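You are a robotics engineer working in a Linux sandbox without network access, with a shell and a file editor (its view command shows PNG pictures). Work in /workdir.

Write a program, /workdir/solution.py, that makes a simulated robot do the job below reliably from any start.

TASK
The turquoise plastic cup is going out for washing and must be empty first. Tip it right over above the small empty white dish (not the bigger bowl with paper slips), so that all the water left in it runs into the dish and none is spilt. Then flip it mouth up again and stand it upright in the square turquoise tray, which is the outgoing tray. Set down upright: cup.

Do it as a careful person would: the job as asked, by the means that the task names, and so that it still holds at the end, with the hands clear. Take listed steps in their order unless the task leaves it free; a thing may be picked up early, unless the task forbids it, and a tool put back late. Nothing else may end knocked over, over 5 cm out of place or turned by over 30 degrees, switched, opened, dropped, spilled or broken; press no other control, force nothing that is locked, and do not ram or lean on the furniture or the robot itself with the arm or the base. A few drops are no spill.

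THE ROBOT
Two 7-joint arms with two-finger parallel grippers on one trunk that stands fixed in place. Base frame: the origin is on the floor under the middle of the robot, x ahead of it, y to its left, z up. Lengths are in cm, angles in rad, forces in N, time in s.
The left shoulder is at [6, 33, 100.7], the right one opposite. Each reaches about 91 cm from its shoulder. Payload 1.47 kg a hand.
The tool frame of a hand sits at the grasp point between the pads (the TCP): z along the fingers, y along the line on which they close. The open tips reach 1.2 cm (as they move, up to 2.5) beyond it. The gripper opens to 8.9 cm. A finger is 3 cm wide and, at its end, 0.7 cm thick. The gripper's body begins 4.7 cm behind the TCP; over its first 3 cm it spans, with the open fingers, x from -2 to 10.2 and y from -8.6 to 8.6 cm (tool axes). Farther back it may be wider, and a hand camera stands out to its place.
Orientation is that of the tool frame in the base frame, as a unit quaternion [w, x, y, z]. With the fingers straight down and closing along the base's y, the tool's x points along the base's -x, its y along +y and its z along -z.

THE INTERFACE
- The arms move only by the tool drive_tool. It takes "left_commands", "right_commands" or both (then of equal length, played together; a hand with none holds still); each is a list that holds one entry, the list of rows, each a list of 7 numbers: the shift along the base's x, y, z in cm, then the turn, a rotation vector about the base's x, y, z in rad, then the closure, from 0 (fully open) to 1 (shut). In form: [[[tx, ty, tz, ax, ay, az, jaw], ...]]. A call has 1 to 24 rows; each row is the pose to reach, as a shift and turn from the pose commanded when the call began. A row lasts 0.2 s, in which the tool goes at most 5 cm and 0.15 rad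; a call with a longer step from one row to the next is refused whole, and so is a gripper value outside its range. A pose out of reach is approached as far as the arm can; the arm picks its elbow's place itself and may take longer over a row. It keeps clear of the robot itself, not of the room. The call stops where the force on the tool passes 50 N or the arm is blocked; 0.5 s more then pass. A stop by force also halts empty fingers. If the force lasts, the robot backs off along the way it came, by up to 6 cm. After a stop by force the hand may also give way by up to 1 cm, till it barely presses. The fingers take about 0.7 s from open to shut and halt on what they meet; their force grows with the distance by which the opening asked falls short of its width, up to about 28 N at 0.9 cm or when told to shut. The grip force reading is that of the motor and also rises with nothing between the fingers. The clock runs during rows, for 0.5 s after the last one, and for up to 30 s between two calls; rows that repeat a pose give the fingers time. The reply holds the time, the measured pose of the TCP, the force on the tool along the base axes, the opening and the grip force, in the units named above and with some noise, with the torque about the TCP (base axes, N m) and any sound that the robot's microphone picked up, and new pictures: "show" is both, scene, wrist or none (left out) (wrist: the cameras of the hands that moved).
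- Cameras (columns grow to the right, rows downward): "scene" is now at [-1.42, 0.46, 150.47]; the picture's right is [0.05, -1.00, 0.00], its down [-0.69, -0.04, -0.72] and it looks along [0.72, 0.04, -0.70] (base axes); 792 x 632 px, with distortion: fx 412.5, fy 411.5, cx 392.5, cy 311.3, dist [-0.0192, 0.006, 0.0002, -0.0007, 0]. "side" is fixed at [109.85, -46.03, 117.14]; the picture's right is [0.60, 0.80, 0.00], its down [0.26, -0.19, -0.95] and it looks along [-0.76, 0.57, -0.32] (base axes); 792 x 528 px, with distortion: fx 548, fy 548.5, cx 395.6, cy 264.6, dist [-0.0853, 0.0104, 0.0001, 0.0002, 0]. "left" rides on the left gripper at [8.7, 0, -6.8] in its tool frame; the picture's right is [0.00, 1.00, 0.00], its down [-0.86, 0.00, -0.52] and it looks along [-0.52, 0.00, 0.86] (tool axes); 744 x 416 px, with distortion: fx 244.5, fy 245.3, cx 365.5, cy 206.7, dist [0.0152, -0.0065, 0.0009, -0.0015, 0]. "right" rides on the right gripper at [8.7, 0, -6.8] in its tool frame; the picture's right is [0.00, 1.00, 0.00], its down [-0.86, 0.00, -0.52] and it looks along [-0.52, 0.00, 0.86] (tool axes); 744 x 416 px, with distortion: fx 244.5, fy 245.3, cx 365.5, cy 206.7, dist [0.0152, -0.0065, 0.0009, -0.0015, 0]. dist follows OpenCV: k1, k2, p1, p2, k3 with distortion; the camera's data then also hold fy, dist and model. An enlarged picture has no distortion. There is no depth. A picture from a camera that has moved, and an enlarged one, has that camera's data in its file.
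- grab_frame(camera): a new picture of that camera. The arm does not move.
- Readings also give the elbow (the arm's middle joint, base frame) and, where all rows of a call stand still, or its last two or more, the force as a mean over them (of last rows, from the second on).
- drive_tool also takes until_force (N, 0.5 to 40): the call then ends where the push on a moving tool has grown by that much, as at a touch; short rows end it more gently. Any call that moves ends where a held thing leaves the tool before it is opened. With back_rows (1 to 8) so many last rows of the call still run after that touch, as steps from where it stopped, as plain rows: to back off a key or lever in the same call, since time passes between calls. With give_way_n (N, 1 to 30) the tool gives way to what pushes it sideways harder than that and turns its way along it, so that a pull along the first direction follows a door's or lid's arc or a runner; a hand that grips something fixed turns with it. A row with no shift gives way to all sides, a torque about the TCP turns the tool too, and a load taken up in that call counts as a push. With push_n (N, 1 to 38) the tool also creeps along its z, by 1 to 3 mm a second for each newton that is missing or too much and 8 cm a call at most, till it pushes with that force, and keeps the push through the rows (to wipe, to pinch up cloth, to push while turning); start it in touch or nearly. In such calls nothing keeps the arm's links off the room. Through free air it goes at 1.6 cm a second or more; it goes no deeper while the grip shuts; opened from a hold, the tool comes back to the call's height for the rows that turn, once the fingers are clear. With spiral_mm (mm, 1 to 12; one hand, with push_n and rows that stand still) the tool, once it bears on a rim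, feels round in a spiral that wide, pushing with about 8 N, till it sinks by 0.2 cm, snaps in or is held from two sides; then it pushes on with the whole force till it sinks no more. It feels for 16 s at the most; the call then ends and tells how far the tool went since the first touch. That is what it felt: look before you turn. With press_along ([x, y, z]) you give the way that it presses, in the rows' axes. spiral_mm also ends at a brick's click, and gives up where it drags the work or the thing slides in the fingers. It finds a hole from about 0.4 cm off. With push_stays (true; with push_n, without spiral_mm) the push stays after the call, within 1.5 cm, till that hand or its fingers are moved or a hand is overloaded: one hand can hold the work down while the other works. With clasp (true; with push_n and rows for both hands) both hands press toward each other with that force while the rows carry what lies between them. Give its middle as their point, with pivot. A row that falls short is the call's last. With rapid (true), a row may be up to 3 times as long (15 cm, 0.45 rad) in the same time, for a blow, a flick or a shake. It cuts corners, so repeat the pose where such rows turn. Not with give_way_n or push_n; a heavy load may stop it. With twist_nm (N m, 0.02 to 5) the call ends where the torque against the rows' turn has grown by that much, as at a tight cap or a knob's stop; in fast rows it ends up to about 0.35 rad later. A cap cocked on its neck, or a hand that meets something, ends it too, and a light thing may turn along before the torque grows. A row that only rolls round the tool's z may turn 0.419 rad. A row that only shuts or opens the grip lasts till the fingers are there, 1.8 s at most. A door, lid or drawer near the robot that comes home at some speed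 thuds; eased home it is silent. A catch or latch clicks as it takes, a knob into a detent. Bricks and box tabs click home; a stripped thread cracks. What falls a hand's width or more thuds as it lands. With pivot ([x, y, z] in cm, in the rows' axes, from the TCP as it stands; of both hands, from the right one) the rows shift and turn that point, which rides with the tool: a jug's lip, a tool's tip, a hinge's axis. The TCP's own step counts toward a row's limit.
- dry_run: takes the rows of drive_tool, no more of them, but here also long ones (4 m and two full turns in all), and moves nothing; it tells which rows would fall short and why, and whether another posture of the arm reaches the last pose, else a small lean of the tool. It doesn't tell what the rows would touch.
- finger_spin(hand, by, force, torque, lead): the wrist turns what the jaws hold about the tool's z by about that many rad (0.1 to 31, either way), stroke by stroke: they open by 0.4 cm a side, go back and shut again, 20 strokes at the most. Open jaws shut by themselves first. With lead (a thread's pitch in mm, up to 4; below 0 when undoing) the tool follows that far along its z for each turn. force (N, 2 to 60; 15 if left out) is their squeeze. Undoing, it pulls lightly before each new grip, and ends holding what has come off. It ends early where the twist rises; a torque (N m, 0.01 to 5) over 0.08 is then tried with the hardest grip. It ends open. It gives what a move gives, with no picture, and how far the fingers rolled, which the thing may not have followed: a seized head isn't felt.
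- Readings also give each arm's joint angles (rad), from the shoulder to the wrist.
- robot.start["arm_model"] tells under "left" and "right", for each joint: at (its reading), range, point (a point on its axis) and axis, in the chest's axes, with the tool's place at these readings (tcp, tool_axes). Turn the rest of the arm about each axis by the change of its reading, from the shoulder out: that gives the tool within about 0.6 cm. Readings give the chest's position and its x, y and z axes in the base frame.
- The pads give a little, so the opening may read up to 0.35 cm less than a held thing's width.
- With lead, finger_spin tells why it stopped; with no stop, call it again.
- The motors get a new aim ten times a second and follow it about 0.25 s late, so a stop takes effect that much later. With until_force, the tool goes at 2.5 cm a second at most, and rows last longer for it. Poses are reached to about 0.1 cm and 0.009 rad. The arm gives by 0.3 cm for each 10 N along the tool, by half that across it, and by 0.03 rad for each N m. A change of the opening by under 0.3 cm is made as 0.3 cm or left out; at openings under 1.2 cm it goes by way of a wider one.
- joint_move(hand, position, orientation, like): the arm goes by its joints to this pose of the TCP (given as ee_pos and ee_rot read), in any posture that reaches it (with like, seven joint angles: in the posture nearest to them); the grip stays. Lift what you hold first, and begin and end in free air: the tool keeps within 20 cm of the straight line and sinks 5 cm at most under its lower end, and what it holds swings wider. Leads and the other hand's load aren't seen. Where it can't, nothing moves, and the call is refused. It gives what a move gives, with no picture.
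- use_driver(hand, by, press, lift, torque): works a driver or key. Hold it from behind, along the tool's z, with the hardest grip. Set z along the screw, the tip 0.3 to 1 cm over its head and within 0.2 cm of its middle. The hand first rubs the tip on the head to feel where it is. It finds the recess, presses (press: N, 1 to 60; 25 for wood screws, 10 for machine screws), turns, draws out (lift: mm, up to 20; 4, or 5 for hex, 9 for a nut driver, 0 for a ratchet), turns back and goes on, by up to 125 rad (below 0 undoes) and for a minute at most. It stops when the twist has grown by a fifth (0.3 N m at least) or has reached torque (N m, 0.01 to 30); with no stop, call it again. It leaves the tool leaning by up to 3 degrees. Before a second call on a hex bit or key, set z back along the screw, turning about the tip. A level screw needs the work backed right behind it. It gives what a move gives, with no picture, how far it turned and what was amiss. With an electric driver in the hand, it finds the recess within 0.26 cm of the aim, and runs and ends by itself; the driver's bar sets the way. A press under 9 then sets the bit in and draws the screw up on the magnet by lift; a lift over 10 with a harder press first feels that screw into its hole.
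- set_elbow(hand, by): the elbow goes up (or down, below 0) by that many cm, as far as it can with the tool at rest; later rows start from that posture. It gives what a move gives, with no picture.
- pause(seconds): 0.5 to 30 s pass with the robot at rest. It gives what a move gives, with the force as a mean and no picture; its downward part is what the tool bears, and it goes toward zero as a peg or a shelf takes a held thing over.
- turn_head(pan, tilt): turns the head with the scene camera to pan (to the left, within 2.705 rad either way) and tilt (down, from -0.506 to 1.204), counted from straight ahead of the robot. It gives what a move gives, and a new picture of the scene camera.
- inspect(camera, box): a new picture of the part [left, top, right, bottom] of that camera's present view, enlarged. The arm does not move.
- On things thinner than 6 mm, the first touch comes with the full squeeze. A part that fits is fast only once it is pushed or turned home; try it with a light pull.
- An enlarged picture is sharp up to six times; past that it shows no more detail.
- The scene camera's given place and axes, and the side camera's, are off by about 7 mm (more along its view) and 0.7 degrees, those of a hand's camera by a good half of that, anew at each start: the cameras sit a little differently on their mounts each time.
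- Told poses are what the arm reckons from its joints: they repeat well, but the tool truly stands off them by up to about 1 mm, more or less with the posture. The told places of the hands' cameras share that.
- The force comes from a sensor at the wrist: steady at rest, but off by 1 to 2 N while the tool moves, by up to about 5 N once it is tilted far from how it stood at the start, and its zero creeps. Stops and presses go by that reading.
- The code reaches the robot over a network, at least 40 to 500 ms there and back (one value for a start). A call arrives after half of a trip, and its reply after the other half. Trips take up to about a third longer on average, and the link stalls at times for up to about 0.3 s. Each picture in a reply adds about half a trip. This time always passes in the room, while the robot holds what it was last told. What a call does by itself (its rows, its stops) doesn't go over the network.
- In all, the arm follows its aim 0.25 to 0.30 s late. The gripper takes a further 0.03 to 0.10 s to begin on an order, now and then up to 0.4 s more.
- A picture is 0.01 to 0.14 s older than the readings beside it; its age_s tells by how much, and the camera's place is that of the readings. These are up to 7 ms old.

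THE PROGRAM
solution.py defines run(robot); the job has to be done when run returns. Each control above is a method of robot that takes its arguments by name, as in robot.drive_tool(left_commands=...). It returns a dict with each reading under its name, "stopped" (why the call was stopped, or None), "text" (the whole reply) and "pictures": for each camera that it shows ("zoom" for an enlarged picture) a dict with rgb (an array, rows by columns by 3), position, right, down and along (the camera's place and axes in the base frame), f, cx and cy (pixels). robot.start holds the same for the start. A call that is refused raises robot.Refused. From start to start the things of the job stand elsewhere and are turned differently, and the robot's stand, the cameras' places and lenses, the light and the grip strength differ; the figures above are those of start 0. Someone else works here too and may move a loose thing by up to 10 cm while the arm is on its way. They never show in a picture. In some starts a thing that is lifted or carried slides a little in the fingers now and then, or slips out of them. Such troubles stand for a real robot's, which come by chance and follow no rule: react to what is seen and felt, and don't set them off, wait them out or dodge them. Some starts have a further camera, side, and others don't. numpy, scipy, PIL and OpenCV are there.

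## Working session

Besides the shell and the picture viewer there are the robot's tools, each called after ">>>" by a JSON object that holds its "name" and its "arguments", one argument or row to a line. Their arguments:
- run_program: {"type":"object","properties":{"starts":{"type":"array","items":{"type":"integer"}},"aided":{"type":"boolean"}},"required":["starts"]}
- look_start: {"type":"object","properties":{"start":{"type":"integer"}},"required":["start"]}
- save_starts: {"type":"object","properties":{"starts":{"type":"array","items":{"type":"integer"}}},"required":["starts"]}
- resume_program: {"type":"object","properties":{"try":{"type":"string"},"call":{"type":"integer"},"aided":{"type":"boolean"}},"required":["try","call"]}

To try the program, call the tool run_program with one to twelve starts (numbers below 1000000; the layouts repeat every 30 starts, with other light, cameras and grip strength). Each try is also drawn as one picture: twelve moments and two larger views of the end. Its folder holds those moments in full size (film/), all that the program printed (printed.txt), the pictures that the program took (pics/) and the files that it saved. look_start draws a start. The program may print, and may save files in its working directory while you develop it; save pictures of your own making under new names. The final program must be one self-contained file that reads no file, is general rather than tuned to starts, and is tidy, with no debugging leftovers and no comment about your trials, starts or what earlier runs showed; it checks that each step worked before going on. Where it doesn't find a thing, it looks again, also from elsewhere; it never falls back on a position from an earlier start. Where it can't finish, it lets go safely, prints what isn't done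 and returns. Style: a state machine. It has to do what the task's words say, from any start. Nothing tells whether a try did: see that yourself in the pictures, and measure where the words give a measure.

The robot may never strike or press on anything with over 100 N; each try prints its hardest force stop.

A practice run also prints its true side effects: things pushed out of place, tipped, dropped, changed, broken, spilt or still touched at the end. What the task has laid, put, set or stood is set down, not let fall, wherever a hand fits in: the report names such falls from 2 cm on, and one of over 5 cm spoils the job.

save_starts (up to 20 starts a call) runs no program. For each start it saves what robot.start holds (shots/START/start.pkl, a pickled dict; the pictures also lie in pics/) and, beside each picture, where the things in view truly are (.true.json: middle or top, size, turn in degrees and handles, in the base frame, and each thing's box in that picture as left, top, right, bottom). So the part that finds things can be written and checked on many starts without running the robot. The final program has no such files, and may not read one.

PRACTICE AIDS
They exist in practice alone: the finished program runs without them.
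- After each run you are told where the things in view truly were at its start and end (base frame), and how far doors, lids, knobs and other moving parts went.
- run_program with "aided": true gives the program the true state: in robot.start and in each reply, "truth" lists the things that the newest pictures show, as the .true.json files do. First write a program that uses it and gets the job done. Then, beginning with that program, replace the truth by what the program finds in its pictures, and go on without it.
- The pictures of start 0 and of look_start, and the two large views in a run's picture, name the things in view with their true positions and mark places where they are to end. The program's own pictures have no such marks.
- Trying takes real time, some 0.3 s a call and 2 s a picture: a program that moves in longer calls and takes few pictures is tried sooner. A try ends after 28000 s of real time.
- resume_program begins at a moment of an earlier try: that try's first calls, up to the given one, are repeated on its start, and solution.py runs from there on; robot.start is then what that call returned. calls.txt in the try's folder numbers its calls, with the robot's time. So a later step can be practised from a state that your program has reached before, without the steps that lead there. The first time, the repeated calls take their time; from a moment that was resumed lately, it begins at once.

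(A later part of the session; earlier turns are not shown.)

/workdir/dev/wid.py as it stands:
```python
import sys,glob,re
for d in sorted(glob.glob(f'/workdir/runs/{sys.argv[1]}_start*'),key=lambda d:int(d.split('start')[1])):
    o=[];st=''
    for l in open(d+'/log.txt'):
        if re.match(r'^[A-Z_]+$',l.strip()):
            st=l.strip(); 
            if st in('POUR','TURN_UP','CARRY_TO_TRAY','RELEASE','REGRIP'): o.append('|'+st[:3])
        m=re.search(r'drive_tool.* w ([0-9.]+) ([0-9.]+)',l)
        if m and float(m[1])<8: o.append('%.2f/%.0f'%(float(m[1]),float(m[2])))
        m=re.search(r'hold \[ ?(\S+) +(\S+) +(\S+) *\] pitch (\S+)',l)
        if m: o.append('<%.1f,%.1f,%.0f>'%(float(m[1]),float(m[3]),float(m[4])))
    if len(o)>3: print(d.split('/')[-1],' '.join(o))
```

>>> {"name": "run_program", "arguments": {
  "starts": [26,8,2,9,23,29,21,6],
  "aided": true
}}

```text
start 26: the program ran to its end; ended at 171 s after 88 calls; force stops 0; side effects: water cup tipped; picture: runs/010_start26/film.png
truly, at the start (base frame, cm): brush water cup middle [65.7, 0.9, 79.9], turned -124.0 degrees; white sorting dish middle [71.3, 24.3, 77.4], turned -106.0 degrees; scrap tray top [56.4, -27.6, 75.4], turned 99.0 degrees; scrap tray middle [56.4, -27.6, 76.5], turned 99.0 degrees
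truly, at the end (base frame, cm): brush water cup middle [61.1, -11.8, 78.2], turned -124.0 degrees; white sorting dish middle [71.3, 24.3, 77.4], turned -106.0 degrees; scrap tray top [56.4, -27.6, 75.4], turned 99.0 degrees; purple tasselled tag middle [61.0, 40.5, 83.2], turned -90.0 degrees; teal album cover middle [58.0, 44.2, 81.8], turned to -0.0 degrees (shut 0.0, open 150.0); winter mini album middle [61.6, 43.3, 82.1], turned -90.0 degrees; pocket album page middle [61.1, 40.0, 80.7], turned to 0.0 degrees (shut 0.0, open 120.0)
truly, parts that move: blue album back cover turns from 0 (shut) to 120 (open) degrees: 0 at the start, 0 to 0 on the way, 0 at the end; pale blue album page turns from 0 (shut) to 120 (open) degrees: 0 at the start, 0 to 0 on the way, 0 at the end; silver yarn wrap turns from 0 (shut) to 170 (open) degrees: 0 at the start, 0 to 0 on the way, 0 at the end; pocket album page turns from 0 (shut) to 120 (open) degrees: 0 at the start, 0 to 0 on the way, 0 at the end; thick yarn strands turns from 0 (shut) to 170 (open) degrees: -0 at the start, -0 to -0 on the way, -0 at the end; upper yarn knot turns from 0 (shut) to 190 (open) degrees: 0 at the start, 0 to 0 on the way, 0 at the end; long yarn tassel turns from 0 (shut) to 190 (open) degrees: -0 at the start, -0 to -0 on the way, -0 at the end; teal album cover turns from 0 (shut) to 150 (open) degrees: -0 at the start, -0 to -0 on the way, -0 at the end
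carry_to_tray: stopped in row 7 (left hand): the held thing left the tool; the commanded pose is now the measured one
Not found standing on the desk: cup
Not done: the cup is not standing in the tray.

start 8: the program ran to its end; ended at 98 s after 38 calls; force stops 0; side effects: water cup is still touched; picture: runs/010_start8/film.png
truly, at the start (base frame, cm): brush water cup middle [67.5, 7.4, 79.9], turned 137.0 degrees; white sorting dish middle [85.4, 24.1, 77.4], turned 160.0 degrees; scrap tray top [65.5, -26.6, 75.4], turned -13.0 degrees
truly, at the end (base frame, cm): brush water cup middle [84.0, 26.3, 85.6], turned 173.0 degrees; white sorting dish middle [85.4, 24.1, 77.4], turned 160.0 degrees; scrap tray top [65.5, -26.6, 75.4], turned -13.0 degrees; blue album back cover middle [75.7, 36.8, 81.4], turned to 0.0 degrees (shut 0.0, open 120.0); pale blue album page middle [74.4, 39.6, 81.3], turned to 0.0 degrees (shut 0.0, open 120.0); long yarn tassel middle [78.1, 43.3, 83.0], turned to -0.0 degrees (shut 0.0, open 190.0); silver yarn wrap middle [78.0, 43.9, 86.0], turned to 0.0 degrees (shut 0.0, open 170.0); pocket album page middle [71.1, 40.0, 80.7], turned to 0.0 degrees (shut 0.0, open 120.0); purple tasselled tag middle [71.0, 40.5, 83.2], turned -90.0 degrees; thick yarn strands middle [76.1, 44.5, 84.8], turned to -0.0 degrees (shut 0.0, open 170.0); upper yarn knot middle [79.0, 45.6, 86.0], turned to 0.0 degrees (shut 0.0, open 190.0); sheer ribbon end middle [80.9, 46.6, 83.5], its own corners [[80.8, 46.4, 85.6], [82.0, 47.1, 81.8], [80.9, 46.7, 81.5], [79.8, 46.2, 85.2]], 20% lying open; fluffy yarn end middle [79.3, 45.2, 77.1], turned to 0.0 degrees (shut 0.0, open 170.0); winter mini album middle [71.6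, 43.3, 82.1], turned -90.0 degrees; trailing yarn end middle [80.2, 46.5, 75.9], turned to 0.0 degrees (shut 0.0, open 170.0); lower yarn knot middle [77.3, 47.3, 77.2], turned to -0.0 degrees (shut 0.0, open 190.0)
truly, parts that move: blue album back cover turns from 0 (shut) to 120 (open) degrees: 0 at the start, 0 to 0 on the way, 0 at the end; pocket album page turns from 0 (shut) to 120 (open) degrees: 0 at the start, 0 to 0 on the way, 0 at the end; pale blue album page turns from 0 (shut) to 120 (open) degrees: 0 at the start, 0 to 0 on the way, 0 at the end; teal album cover turns from 0 (shut) to 150 (open) degrees: -0 at the start, -0 to -0 on the way, -0 at the end; silver yarn wrap turns from 0 (shut) to 170 (open) degrees: 0 at the start, 0 to 0 on the way, 0 at the end; thick yarn strands turns from 0 (shut) to 170 (open) degrees: -0 at the start, -0 to -0 on the way, -0 at the end; long yarn tassel turns from 0 (shut) to 190 (open) degrees: -0 at the start, -0 to -0 on the way, -0 at the end; upper yarn knot turns from 0 (shut) to 190 (open) degrees: 0 at the start, 0 to 0 on the way, 0 at the end
There is no spot on the mat from which the cup can go on.
Not done: the cup is not standing in the tray.

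start 2: the program ran to its end; ended at 111 s after 52 calls; force stops 0; side effects: none; picture: runs/010_start2/film.png
truly, at the start (base frame, cm): brush water cup middle [80.6, 18.0, 79.9], turned -114.0 degrees; white sorting dish middle [64.9, 14.3, 77.4], turned -33.0 degrees; scrap tray top [57.1, -16.2, 75.4], turned -7.0 degrees; scrap tray middle [57.1, -16.2, 76.5], turned -7.0 degrees
truly, at the end (base frame, cm): brush water cup middle [56.9, -16.5, 79.7], turned 176.0 degrees; white sorting dish middle [64.9, 14.3, 77.4], turned -33.0 degrees; scrap tray top [57.1, -16.2, 75.4], turned -7.0 degrees
truly, parts that move: blue album back cover turns from 0 (shut) to 120 (open) degrees: 0 at the start, 0 to 0 on the way, 0 at the end; pale blue album page turns from 0 (shut) to 120 (open) degrees: 0 at the start, 0 to 0 on the way, 0 at the end; pocket album page turns from 0 (shut) to 120 (open) degrees: 0 at the start, 0 to 0 on the way, 0 at the end; silver yarn wrap turns from 0 (shut) to 170 (open) degrees: 0 at the start, 0 to 0 on the way, 0 at the end; thick yarn strands turns from 0 (shut) to 170 (open) degrees: -0 at the start, -0 to -0 on the way, -0 at the end; teal album cover turns from 0 (shut) to 150 (open) degrees: -0 at the start, -0 to -0 on the way, -0 at the end; long yarn tassel turns from 0 (shut) to 190 (open) degrees: -0 at the start, -0 to -0 on the way, -0 at the end; upper yarn knot turns from 0 (shut) to 190 (open) degrees: 0 at the start, 0 to 0 on the way, 0 at the end
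Done: the cup was emptied into the dish and stands in the tray.

start 9: the program ran to its end; ended at 95 s after 49 calls; force stops 0; side effects: none; picture: runs/010_start9/film.png
truly, at the start (base frame, cm): brush water cup middle [60.5, 25.6, 79.9], turned -4.0 degrees; white sorting dish middle [76.1, 29.5, 77.4], turned -1.0 degrees; scrap tray top [68.3, -12.9, 75.4], turned -74.0 degrees; scrap tray middle [68.3, -12.9, 76.5], turned -74.0 degrees
truly, at the end (base frame, cm): brush water cup middle [68.9, -12.9, 79.7], turned -62.0 degrees; white sorting dish middle [76.1, 29.5, 77.4], turned -1.0 degrees; scrap tray top [68.3, -12.9, 75.4], turned -74.0 degrees; button middle [58.0, -41.0, 79.9], slid to -0.0 (shut 0.0, open 0.2); purple tasselled tag middle [61.0, 45.5, 83.2], turned -90.0 degrees; teal album cover middle [58.0, 49.2, 81.8], turned to -0.0 degrees (shut 0.0, open 150.0)
truly, parts that move: blue album back cover turns from 0 (shut) to 120 (open) degrees: 0 at the start, 0 to 0 on the way, 0 at the end; pale blue album page turns from 0 (shut) to 120 (open) degrees: 0 at the start, 0 to 0 on the way, 0 at the end; pocket album page turns from 0 (shut) to 120 (open) degrees: 0 at the start, 0 to 0 on the way, 0 at the end; silver yarn wrap turns from 0 (shut) to 170 (open) degrees: 0 at the start, 0 to 0 on the way, 0 at the end; thick yarn strands turns from 0 (shut) to 170 (open) degrees: -0 at the start, -0 to -0 on the way, -0 at the end; long yarn tassel turns from 0 (shut) to 190 (open) degrees: -0 at the start, -0 to -0 on the way, -0 at the end; upper yarn knot turns from 0 (shut) to 190 (open) degrees: 0 at the start, 0 to 0 on the way, 0 at the end; teal album cover turns from 0 (shut) to 150 (open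) degrees: -0 at the start, -0 to -0 on the way, -0 at the end
Done: the cup was emptied into the dish and stands in the tray.

start 23: the program ran to its end; ended at 106 s after 48 calls; force stops 0; side effects: none; picture: runs/010_start23/film.png
truly, at the start (base frame, cm): brush water cup middle [76.8, 9.0, 79.9], turned 103.0 degrees; white sorting dish middle [84.5, 23.9, 77.4], turned -43.0 degrees; scrap tray top [69.8, -21.1, 75.4], turned -51.0 degrees
truly, at the end (base frame, cm): brush water cup middle [69.5, -21.2, 79.7], turned 74.0 degrees; white sorting dish middle [84.5, 23.9, 77.4], turned -43.0 degrees; scrap tray top [69.8, -21.1, 75.4], turned -51.0 degrees; teal album cover middle [63.0, 39.2, 81.8], turned to -0.0 degrees (shut 0.0, open 150.0)
truly, parts that move: blue album back cover turns from 0 (shut) to 120 (open) degrees: 0 at the start, 0 to 0 on the way, 0 at the end; pale blue album page turns from 0 (shut) to 120 (open) degrees: 0 at the start, 0 to 0 on the way, 0 at the end; pocket album page turns from 0 (shut) to 120 (open) degrees: 0 at the start, 0 to 0 on the way, 0 at the end; silver yarn wrap turns from 0 (shut) to 170 (open) degrees: 0 at the start, 0 to 0 on the way, 0 at the end; thick yarn strands turns from 0 (shut) to 170 (open) degrees: -0 at the start, -0 to -0 on the way, -0 at the end; teal album cover turns from 0 (shut) to 150 (open) degrees: -0 at the start, -0 to -0 on the way, -0 at the end; upper yarn knot turns from 0 (shut) to 190 (open) degrees: 0 at the start, 0 to 0 on the way, 0 at the end; long yarn tassel turns from 0 (shut) to 190 (open) degrees: -0 at the start, -0 to -0 on the way, -0 at the end
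Done: the cup was emptied into the dish and stands in the tray.

start 29: the program ran to its end; ended at 98 s after 52 calls; force stops 0; side effects: none; picture: runs/010_start29/film.png
truly, at the start (base frame, cm): brush water cup middle [61.7, 7.5, 79.9], turned -105.0 degrees; white sorting dish middle [83.2, -0.4, 77.4], turned 18.0 degrees; scrap tray top [52.1, -29.0, 75.4], turned 171.0 degrees; scrap tray middle [52.1, -29.0, 76.5], turned 171.0 degrees; purple tasselled tag middle [61.0, 35.5, 83.2], turned -90.0 degrees
truly, at the end (base frame, cm): brush water cup middle [51.4, -28.7, 79.7], turned -163.0 degrees; white sorting dish middle [83.2, -0.4, 77.4], turned 18.0 degrees; scrap tray top [52.1, -29.0, 75.4], turned 171.0 degrees; teal album cover middle [58.0, 39.2, 81.8], turned to -0.0 degrees (shut 0.0, open 150.0); purple tasselled tag middle [61.0, 35.5, 83.2], turned -90.0 degrees; winter mini album middle [61.6, 38.3, 82.1], turned -90.0 degrees; pocket album page middle [61.1, 35.0, 80.7], turned to 0.0 degrees (shut 0.0, open 120.0); scrap tray middle [52.1, -29.0, 76.5], turned 171.0 degrees; thick yarn strands middle [66.1, 39.5, 84.8], turned to -0.0 degrees (shut 0.0, open 170.0); silver yarn wrap middle [68.0, 38.9, 86.0], turned to 0.0 degrees (shut 0.0, open 170.0); lilac vellum scrap middle [53.6, 34.3, 75.6], its own corners [[51.5, 36.3, 75.6], [52.9, 33.4, 75.6], [55.5, 31.7, 75.6], [54.4, 35.7, 75.6]], 100% lying open
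truly, parts that move: blue album back cover turns from 0 (shut) to 120 (open) degrees: 0 at the start, 0 to 0 on the way, 0 at the end; silver yarn wrap turns from 0 (shut) to 170 (open) degrees: 0 at the start, 0 to 0 on the way, 0 at the end; pale blue album page turns from 0 (shut) to 120 (open) degrees: 0 at the start, 0 to 0 on the way, 0 at the end; thick yarn strands turns from 0 (shut) to 170 (open) degrees: -0 at the start, -0 to -0 on the way, -0 at the end; pocket album page turns from 0 (shut) to 120 (open) degrees: 0 at the start, 0 to 0 on the way, 0 at the end; upper yarn knot turns from 0 (shut) to 190 (open) degrees: 0 at the start, 0 to 0 on the way, 0 at the end; long yarn tassel turns from 0 (shut) to 190 (open) degrees: -0 at the start, -0 to -0 on the way, -0 at the end; teal album cover turns from 0 (shut) to 150 (open) degrees: -0 at the start, -0 to -0 on the way, -0 at the end
Done: the cup was emptied into the dish and stands in the tray.

start 21: the program ran to its end; ended at 102 s after 40 calls; force stops 0; side effects: water cup is still touched; picture: runs/010_start21/film.png
truly, at the start (base frame, cm): brush water cup middle [55.1, 14.5, 79.9], turned 164.0 degrees; white sorting dish middle [88.9, 17.1, 77.4], turned 108.0 degrees; scrap tray top [63.9, -28.4, 75.4], turned -3.0 degrees; purple tasselled tag middle [66.0, 35.5, 83.2], turned -90.0 degrees; teal album cover middle [63.0, 39.2, 81.8], turned to -0.0 degrees (shut 0.0, open 150.0); lilac vellum scrap middle [58.6, 34.3, 75.6], its own corners [[56.5, 36.3, 75.6], [57.9, 33.4, 75.6], [60.5, 31.7, 75.6], [59.4, 35.7, 75.6]], 100% lying open; pocket album page middle [66.1, 35.0, 80.7], turned to 0.0 degrees (shut 0.0, open 120.0); winter mini album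 middle [66.6, 38.3, 82.1], turned -90.0 degrees; blue album back cover middle [70.7, 31.8, 81.4], turned to 0.0 degrees (shut 0.0, open 120.0); pale blue album page middle [69.4, 34.6, 81.3], turned to 0.0 degrees (shut 0.0, open 120.0); thick yarn strands middle [71.1, 39.5, 84.8], turned to -0.0 degrees (shut 0.0, open 170.0); silver yarn wrap middle [73.0, 38.9, 86.0], turned to 0.0 degrees (shut 0.0, open 170.0); round album tag middle [65.6, 42.9, 80.2], turned to 0.0 degrees (shut 0.0, open 150.0); long yarn tassel middle [73.1, 38.3, 83.0], turned to -0.0 degrees (shut 0.0, open 190.0); upper yarn knot middle [74.0, 40.6, 86.0], turned to 0.0 degrees (shut 0.0, open 190.0)
truly, at the end (base frame, cm): brush water cup middle [62.5, -0.9, 85.7], turned 128.0 degrees; white sorting dish middle [88.9, 17.1, 77.4], turned 108.0 degrees; scrap tray top [63.9, -28.4, 75.4], turned -3.0 degrees; scrap tray middle [63.9, -28.4, 76.5], turned -3.0 degrees; blue album back cover middle [70.7, 31.8, 81.4], turned to 0.0 degrees (shut 0.0, open 120.0); lilac vellum scrap middle [58.6, 34.3, 75.6], its own corners [[56.5, 36.3, 75.6], [57.9, 33.4, 75.6], [60.5, 31.7, 75.6], [59.4, 35.7, 75.6]], 100% lying open; purple tasselled tag middle [66.0, 35.5, 83.2], turned -90.0 degrees; pocket album page middle [66.1, 35.0, 80.7], turned to 0.0 degrees (shut 0.0, open 120.0); pale blue album page middle [69.4, 34.6, 81.3], turned to 0.0 degrees (shut 0.0, open 120.0); navy powdered tag middle [73.5, -35.0, 75.1], turned 6.0 degrees; winter mini album middle [66.6, 38.3, 82.1], turned -90.0 degrees; teal album cover middle [63.0, 39.2, 81.8], turned to -0.0 degrees (shut 0.0, open 150.0); long yarn tassel middle [73.1, 38.3, 83.0], turned to -0.0 degrees (shut 0.0, open 190.0);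 thick yarn strands middle [71.1, 39.5, 84.8], turned to -0.0 degrees (shut 0.0, open 170.0); silver yarn wrap middle [73.0, 38.9, 86.0], turned to 0.0 degrees (shut 0.0, open 170.0); pen button middle [101.4, 8.6, 75.6], slid to -0.0 (shut 0.0, open 0.4)
truly, parts that move: teal album cover turns from 0 (shut) to 150 (open) degrees: -0 at the start, -0 to -0 on the way, -0 at the end; pocket album page turns from 0 (shut) to 120 (open) degrees: 0 at the start, 0 to 0 on the way, 0 at the end; blue album back cover turns from 0 (shut) to 120 (open) degrees: 0 at the start, 0 to 0 on the way, 0 at the end; pale blue album page turns from 0 (shut) to 120 (open) degrees: 0 at the start, 0 to 0 on the way, 0 at the end; thick yarn strands turns from 0 (shut) to 170 (open) degrees: -0 at the start, -0 to -0 on the way, -0 at the end; silver yarn wrap turns from 0 (shut) to 170 (open) degrees: 0 at the start, 0 to 0 on the way, 0 at the end; round album tag turns from 0 (shut) to 150 (open) degrees: 0 at the start, 0 to 0 on the way, 0 at the end; long yarn tassel turns from 0 (shut) to 190 (open) degrees: -0 at the start, -0 to -0 on the way, -0 at the end
regrip: stopped in row 16 (left hand): the held thing left the tool; the commanded pose is now the measured one
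There is no spot on the mat from which the cup can go on.
Not done: the cup is not standing in the tray.

start 6: the program ran to its end; ended at 100 s after 41 calls; force stops 0; side effects: water cup tipped; picture: runs/010_start6/film.png
truly, at the start (base frame, cm): brush water cup middle [63.1, 11.1, 79.9], turned 19.0 degrees; white sorting dish middle [84.8, 30.1, 77.4], turned 121.0 degrees; scrap tray top [64.6, -12.4, 75.4], turned -92.0 degrees
truly, at the end (base frame, cm): brush water cup middle [73.6, -12.4, 80.1], turned -133.0 degrees; white sorting dish middle [84.8, 30.1, 77.4], turned 121.0 degrees; scrap tray top [64.6, -12.4, 75.4], turned -92.0 degrees; scrap tray middle [64.6, -12.4, 76.5], turned -92.0 degrees; navy powdered tag middle [78.5, -25.0, 75.1], turned 6.0 degrees; button middle [68.0, -41.0, 79.9], slid to -0.0 (shut 0.0, open 0.2); pale blue seal card middle [89.5, -27.0, 75.1], turned -83.0 degrees; embossing heat tool middle [68.0, -40.4, 77.6], turned -90.0 degrees; plain chipboard tag middle [84.0, -39.5, 75.1], turned 0.0 degrees; embossing heat tool cord middle [79.5, -46.0, 75.8]; gesso jar lid middle [98.0, -39.5, 78.8], turned -90.0 degrees; embosser lever middle [105.7, -27.0, 83.4], turned to -32.0 degrees (shut -32.0, open 0.0); gesso jar middle [98.0, -39.5, 77.0], turned -90.0 degrees
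truly, parts that move: blue album back cover turns from 0 (shut) to 120 (open) degrees: 0 at the start, 0 to 0 on the way, 0 at the end; pocket album page turns from 0 (shut) to 120 (open) degrees: 0 at the start, 0 to 0 on the way, 0 at the end; pale blue album page turns from 0 (shut) to 120 (open) degrees: 0 at the start, 0 to 0 on the way, 0 at the end; teal album cover turns from 0 (shut) to 150 (open) degrees: -0 at the start, -0 to -0 on the way, -0 at the end; silver yarn wrap turns from 0 (shut) to 170 (open) degrees: 0 at the start, 0 to 0 on the way, 0 at the end; thick yarn strands turns from 0 (shut) to 170 (open) degrees: -0 at the start, -0 to -0 on the way, -0 at the end; long yarn tassel turns from 0 (shut) to 190 (open) degrees: -0 at the start, -0 to -0 on the way, -0 at the end; upper yarn knot turns from 0 (shut) to 190 (open) degrees: 0 at the start, 0 to 0 on the way, 0 at the end
There is no spot on the mat from which the cup can go on.
give_up: stopped in row 4 (left hand): the held thing left the tool; the commanded pose is now the measured one
Not done: the cup is not standing in the tray.
```

```bash
cd /workdir && python3 dev/wid.py 010; for s in 26 21 6 8; do echo == $s; grep -v "joint_move" runs/010_start$s/log.txt | cut -c1-190 | sed -n '/TURN_UP/,$p' | grep -v MOVED | head -34; done
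```

```text
010_start2 6.89/28 6.89/28 <-0.2,5.9,23> 6.89/27 <-0.2,5.8,22> 6.89/28 <-0.3,5.8,23> |POU 6.89/28 6.89/27 6.89/27 |TUR 6.89/28 6.75/24 <-0.3,5.4,22> |CAR 6.69/28 <-0.3,5.1,22> 6.69/27 6.69/28 |REL
010_start6 6.84/28 6.84/27 <-0.4,6.0,16> 6.84/28 <-0.4,6.0,14> |POU 6.84/28 6.84/27 6.84/27 |TUR 6.70/24 6.55/27 <-0.6,4.9,15> |CAR 5.62/28 <-0.6,0.7,15> <-0.6,0.7,15> |REG 3.46/1
010_start8 6.80/28 6.89/28 <-0.1,6.1,6> 6.89/28 <-0.1,6.2,8> 6.80/28 <-0.1,5.9,9> |POU 6.80/28 6.80/28 6.64/24 |TUR 6.49/25 6.36/27 <-0.5,3.5,9> |REG 6.36/27
010_start9 6.80/28 6.80/28 <-0.4,6.0,14> 6.80/28 <-0.4,6.0,14> |POU 6.80/28 6.80/28 6.80/27 |TUR 6.80/27 6.80/28 <-0.3,6.0,14> |CAR 6.80/27 <-0.3,6.0,14> 6.80/27 6.80/27 |REL
010_start21 6.83/28 6.83/28 <-0.5,5.9,16> 6.89/28 6.89/28 <-0.4,6.2,12> |POU 6.89/28 6.89/28 6.80/28 |TUR 6.67/24 6.56/26 <-0.7,4.7,14> |REG 5.67/25 5.67/27 <-1.9,0.1,16> |REG 5.64/26
010_start23 6.96/26 6.96/27 <-0.3,5.8,13> 6.96/26 <-0.3,5.8,13> |POU 6.96/27 6.96/26 6.96/26 |TUR 6.96/26 6.96/26 <-0.3,5.8,13> |CAR 6.96/26 <-0.3,5.8,13> 6.96/26 6.96/26 |REL
010_start26 6.91/28 6.91/28 <-0.4,6.0,14> 6.91/28 <-0.4,6.0,14> |POU 6.78/25 6.78/24 6.78/25 |TUR 6.78/25 6.66/26 <-0.7,5.2,15> |CAR 6.43/25 <-0.7,4.2,15> <-0.7,4.2,15> |REG 6.37/24 6.37/24 6.37/24 |REL 7.71/0 7.71/0 7.04/28 7.04/28 <-0.3,6.3,13> |CAR 0.00/20
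010_start29 6.92/28 6.95/28 <-0.3,6.3,15> 6.95/28 <-0.2,6.3,26> |POU 6.95/28 6.95/28 6.95/28 |TUR 6.88/27 6.88/26 <-0.2,6.3,27> |CAR 6.73/28 <-0.2,5.7,27> <-0.2,5.7,27> |CAR 6.73/27 <-0.2,5.7,27> 6.73/28 6.73/28 |REL
== 26
TURN_UP
      drive_tool right t 66.7 [73.44, 20.93, 89.16] [ 0.86  1.16 -0.24  0.99 -2.49  0.6   1.2 ] w 6.78 24.7 F [2.2, -0.6, -5.2] 
      drive_tool right t 70.9 [71.97, 21.66, 86.11] [ 0.58  1.16  0.27  0.97 -2.39  0.49  2.27] w 6.66 26.1 F [1.6, -0.7, -4.7] 
ROUTE
   locate ['right', 'left'] tray moved 0.14 at [ 56.06 -27.85] err [-0.34 -0.25];
   hold [-0.68 -0.12  5.25] pitch 15.0 err [ 0.06  0.15 -0.18] {'yaw': -105.0, 'tilt': 1, 'foot_top_z': [81.0, 89.7]}
   way right cpu 0.3 cost 3.35 pitch 15 put_heading -48 before [ 0.43  0.35  0.12  2.32 -1.63  1.29  2.64]
CARRY_TO_TRAY
      drive_tool right t 76.6 [55.46, -27.46, 86.75] [ 0.46  0.35  0.09  2.32 -1.62  1.28  2.65] w 6.43 25.4 F [1.2, -1.6, -2.3] 
   locate ['right', 'left'] tray moved 0.30 at [ 56.28 -27.64] err [-0.12 -0.04];
   hold [-0.68 -0.12  4.21] pitch 15.0 err [ 0.11 -0.08 -0.11] {'yaw': -176.0, 'tilt': 3, 'foot_top_z': [82.4, 91.5]}
ROUTE
   locate ['right', 'left'] tray moved 0.22 at [ 56.38 -27.44] err [-0.02  0.16];
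   hold [-0.68 -0.12  4.21] pitch 15.0 err [ 0.11 -0.08 -0.11] {'yaw': -176.0, 'tilt': 3, 'foot_top_z': [82.4, 91.5]}
   way right cpu 0.2 cost 3.35 pitch 15 put_heading -48 before [ 0.43  0.35  0.12  2.32 -1.63  1.29  2.64]
REGRIP
      drive_tool right t 84.1 [56.47, -1.05, 85.88] [ 0.59  0.44  0.22  2.19 -2.14  1.03  2.63] w 6.37 24.1 F [1.3, -0.8, -4.3] 
   way right cpu 2.7 cost 3.16 pitch 17 put_heading -2 before [ 0.59  0.44  0.21  2.19 -2.13  1.03  2.63]
SET_DOWN
      drive_tool right t 85.7 [56.44, -1.05, 84.12] [ 0.59  0.48  0.22  2.18 -2.14  1.03  2.65] w 6.37 23.9 F [1.4, -0.9, -4.1] 
      drive_tool right t 89.5 [56.48, -1.03, 79.54] [ 0.63  0.6   0.18  2.14 -2.2   1.08  2.74] w 6.37 24.1 F [1.2, -0.9, -3.8] stopped in row 16 (right hand): the force on the tool changed 
RELEASE
      drive_tool right t 90.9 [56.48, -1.03, 79.54] [ 0.63  0.6   0.18  2.14 -2.2   1.08  2.74] w 7.71 0.1 F [1.2, -1.0, -4.1] 
      drive_tool right t 93.3 [47.85, -0.91, 82.23] [ 0.71  0.42  0.27  2.36 -2.04  1.18  2.75] w 7.71 0.2 F [1.0, -0.8, -4.0] 
      drive_tool right t 95.5 [47.84, -0.88, 82.17] [ 0.7   0.42  0.28  2.36 -2.04  1.16  2.74] w 8.9 0.1 F [1.2, -0.6, -3.3] 
      drive_tool right t 98.1 [47.87, -0.89, 104.99] [ 0.64 -0.17  0.28  2.36 -1.64  0.85  2.14] w 8.9 0.0 F [1.3, -0.8, -3.8] 
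CHECK
   locate ['right', 'left'] cup moved 0.64 at [56.47 -1.16] err [-0.13 -0.16]; tray moved 0.76 at [ 56.06 -28.13] err [-0.34 -0.53];
PLAN
   way left cpu 3.9 cost 0.47 pitch 15 grasp_heading 8 put_heading -33 entry [ 1.13 -0.01 -0.07  2.23 -1.58  1.12  2.17] before [ 1.02  0.46 -0.15  2.09 -1.87  1.    2.58]
APPROACH
   locate ['left', 'right'] cup moved 0.37 at [56.81 -1.01] err [ 0.21 -0.01]; dish moved 0.35 at [71.58 24.25] err [ 0.28 -0.05]; tray moved 0.33 at [ 55.81 -27.91] err [-0.59 -0.31];
      drive_tool left t 113.0 [47.86, -2.24, 84.51] [ 1.11  0.46 -0.06  2.22 -1.78  1.15  2.68] w 8.9 0.1 F [0.4, -0.1, -0.2] 
   locate ['left'] cup moved 0.19 at [56.88 -0.84] err [0.28 0.16];
== 21
TURN_UP
      drive_tool left t 72.7 [87.66, 20.37, 89.19] [ 0.55  1.08 -0.47  1.21 -2.19  0.67  1.16] w 6.67 23.8 F [0.4, -0.4, -0.1] 
      drive_tool left t 77.0 [87.23, 19.01, 85.83] [ 0.31  1.03 -0.09  1.19 -2.15  0.61  2.45] w 6.56 26.3 F [0.6, 0.0, 0.0] 
ROUTE
   locate ['left', 'right'] tray moved 0.12 at [ 63.85 -28.28] err [-0.05  0.12];
   hold [-0.71 -0.14  4.66] pitch 13.5 err [0.19 0.14 0.14] {'yaw': 144.0, 'tilt': 1, 'foot_top_z': [81.0, 89.7]}
REGRIP
      drive_tool left t 84.3 [59.44, -1.08, 86.2] [ 0.74  0.53  0.05  2.06 -2.13  1.01  2.65] w 5.67 25.2 F [0.4, 0.3, 0.3] stopped in row 16 (left hand): the held thing left the tool; the c
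   SETBACK stopped in row 16 (left hand): the held thing left the tool; the commanded pose is now the measured one
RECOVER
LIFT
      drive_tool left t 85.4 [59.43, -1.06, 86.18] [ 0.74  0.53  0.05  2.06 -2.13  1.01  2.65] w 5.67 27.4 F [0.6, -0.1, 0.0] 
ROUTE
   locate ['left'] tray moved 0.53 at [ 64.07 -28.76] err [ 0.17 -0.36];
   hold [-1.95 -0.1   0.1 ] pitch 16.3 err [-0.94 -0.    0.32] {'yaw': 129.0, 'tilt': 14, 'foot_top_z': [84.7, 95.4]}
   way left cpu 0.1 cost 4.58 pitch 14 put_heading 2 before [ 0.75  0.52  0.04  2.06 -2.13  1.01  2.65]
REGRIP
   way left cpu 14.0 cost 4.58 pitch 14 put_heading 2 before [ 0.75  0.52  0.04  2.06 -2.13  1.01  2.65]
GIVE_UP
LIFT
      drive_tool left t 102.1 [59.46, -1.09, 81.55] [ 0.73  0.63  0.06  2.02 -2.15  1.    2.69] w 5.64 25.6 F [0.5, -0.1, 0.1] 
== 6
TURN_UP
      drive_tool left t 73.6 [83.22, 31.7, 89.14] [ 0.41  1.05 -0.24  1.25 -1.74  1.11  0.76] w 6.7 23.7 F [0.5, -0.8, -0.3] 
      drive_tool left t 78.0 [83.39, 30.66, 86.07] [ 0.32  1.02 -0.11  1.22 -1.59  0.99  2.2 ] w 6.55 27.0 F [0.4, -0.5, 0.0] 
ROUTE
   locate ['left', 'right'] tray moved 0.06 at [ 64.93 -12.34] err [0.33 0.06];
   hold [-0.61  0.07  4.87] pitch 14.8 err [ 0.15  0.07 -0.04] {'yaw': 47.0, 'tilt': 1, 'foot_top_z': [81.2, 89.9]}
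   way left cpu 0.3 cost 5.18 pitch 15 put_heading -12 before [ 0.75  0.73  0.03  1.67 -2.26  0.75  2.56]
CARRY_TO_TRAY
      drive_tool left t 83.8 [64.33, -12.15, 86.4] [ 0.71  0.73  0.09  1.67 -2.27  0.78  2.54] w 5.62 27.7 F [0.1, -0.6, -1.1] 
   locate ['left', 'right'] tray moved 0.11 at [ 64.98 -12.24] err [0.38 0.16];
   hold [-0.61  0.07  0.66] pitch 14.8 err [-2.08  0.27 -1.51] {'yaw': -11.0, 'tilt': 15, 'foot_top_z': [86.4, 96.5]}
ROUTE
   locate ['left', 'right'] tray moved 0.03 at [ 65.   -12.22] err [0.4  0.18];
   hold [-0.61  0.07  0.66] pitch 14.8 err [-2.08  0.27 -1.51] {'yaw': -11.0, 'tilt': 15, 'foot_top_z': [86.4, 96.5]}
   way left cpu 0.2 cost 5.18 pitch 15 put_heading -12 before [ 0.75  0.73  0.03  1.67 -2.26  0.75  2.56]
REGRIP
   way left cpu 12.9 cost 5.18 pitch 15 put_heading -12 before [ 0.75  0.73  0.03  1.67 -2.26  0.75  2.56]
GIVE_UP
LIFT
      drive_tool left t 99.6 [64.37, -12.07, 84.21] [ 0.71  0.78  0.09  1.66 -2.29  0.8   2.57] w 3.46 1.1 F [0.2, -0.5, -0.8] stopped in row 4 (left hand): the held thing left the tool; the
   SETBACK stopped in row 4 (left hand): the held thing left the tool; the commanded pose is now the measured one
== 8
TURN_UP
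      drive_tool left t 76.3 [83.29, 27.87, 89.07] [ 0.45  1.05 -0.22  1.25 -1.75  1.1   0.76] w 6.49 25.1 F [-0.3, 2.3, -1.3] 
      drive_tool left t 81.2 [83.97, 26.3, 85.52] [ 0.38  1.1  -0.11  1.15 -1.69  1.06  2.27] w 6.36 27.1 F [-0.3, 2.1, -1.0] 
ROUTE
   locate ['left', 'right'] tray moved 0.33 at [ 65.43 -26.7 ] err [-0.07 -0.1 ];
   hold [-0.46 -0.03  3.55] pitch 8.9 err [0.28 0.33 0.13] {'yaw': 173.0, 'tilt': 0, 'foot_top_z': [81.8, 90.4]}
   way left cpu 0.3 cost 4.30 pitch 8 pour_heading 44 put_heading -27 side 1.0 aim [0. 0.] before [ 0.79  1.06  0.09  1.12 -2.44  0.59  2.5 ]
REGRIP
   way left cpu 14.6 cost 4.30 pitch 8 pour_heading 44 put_heading -27 side 1.0 aim [0. 0.] before [ 0.79  1.06  0.09  1.12 -2.44  0.59  2.5 ]
GIVE_UP
LIFT
      drive_tool left t 98.1 [83.97, 26.3, 85.06] [ 0.38  1.1  -0.1   1.15 -1.68  1.05  2.26] w 6.36 26.9 F [-0.1, 2.1, -1.0] 
```

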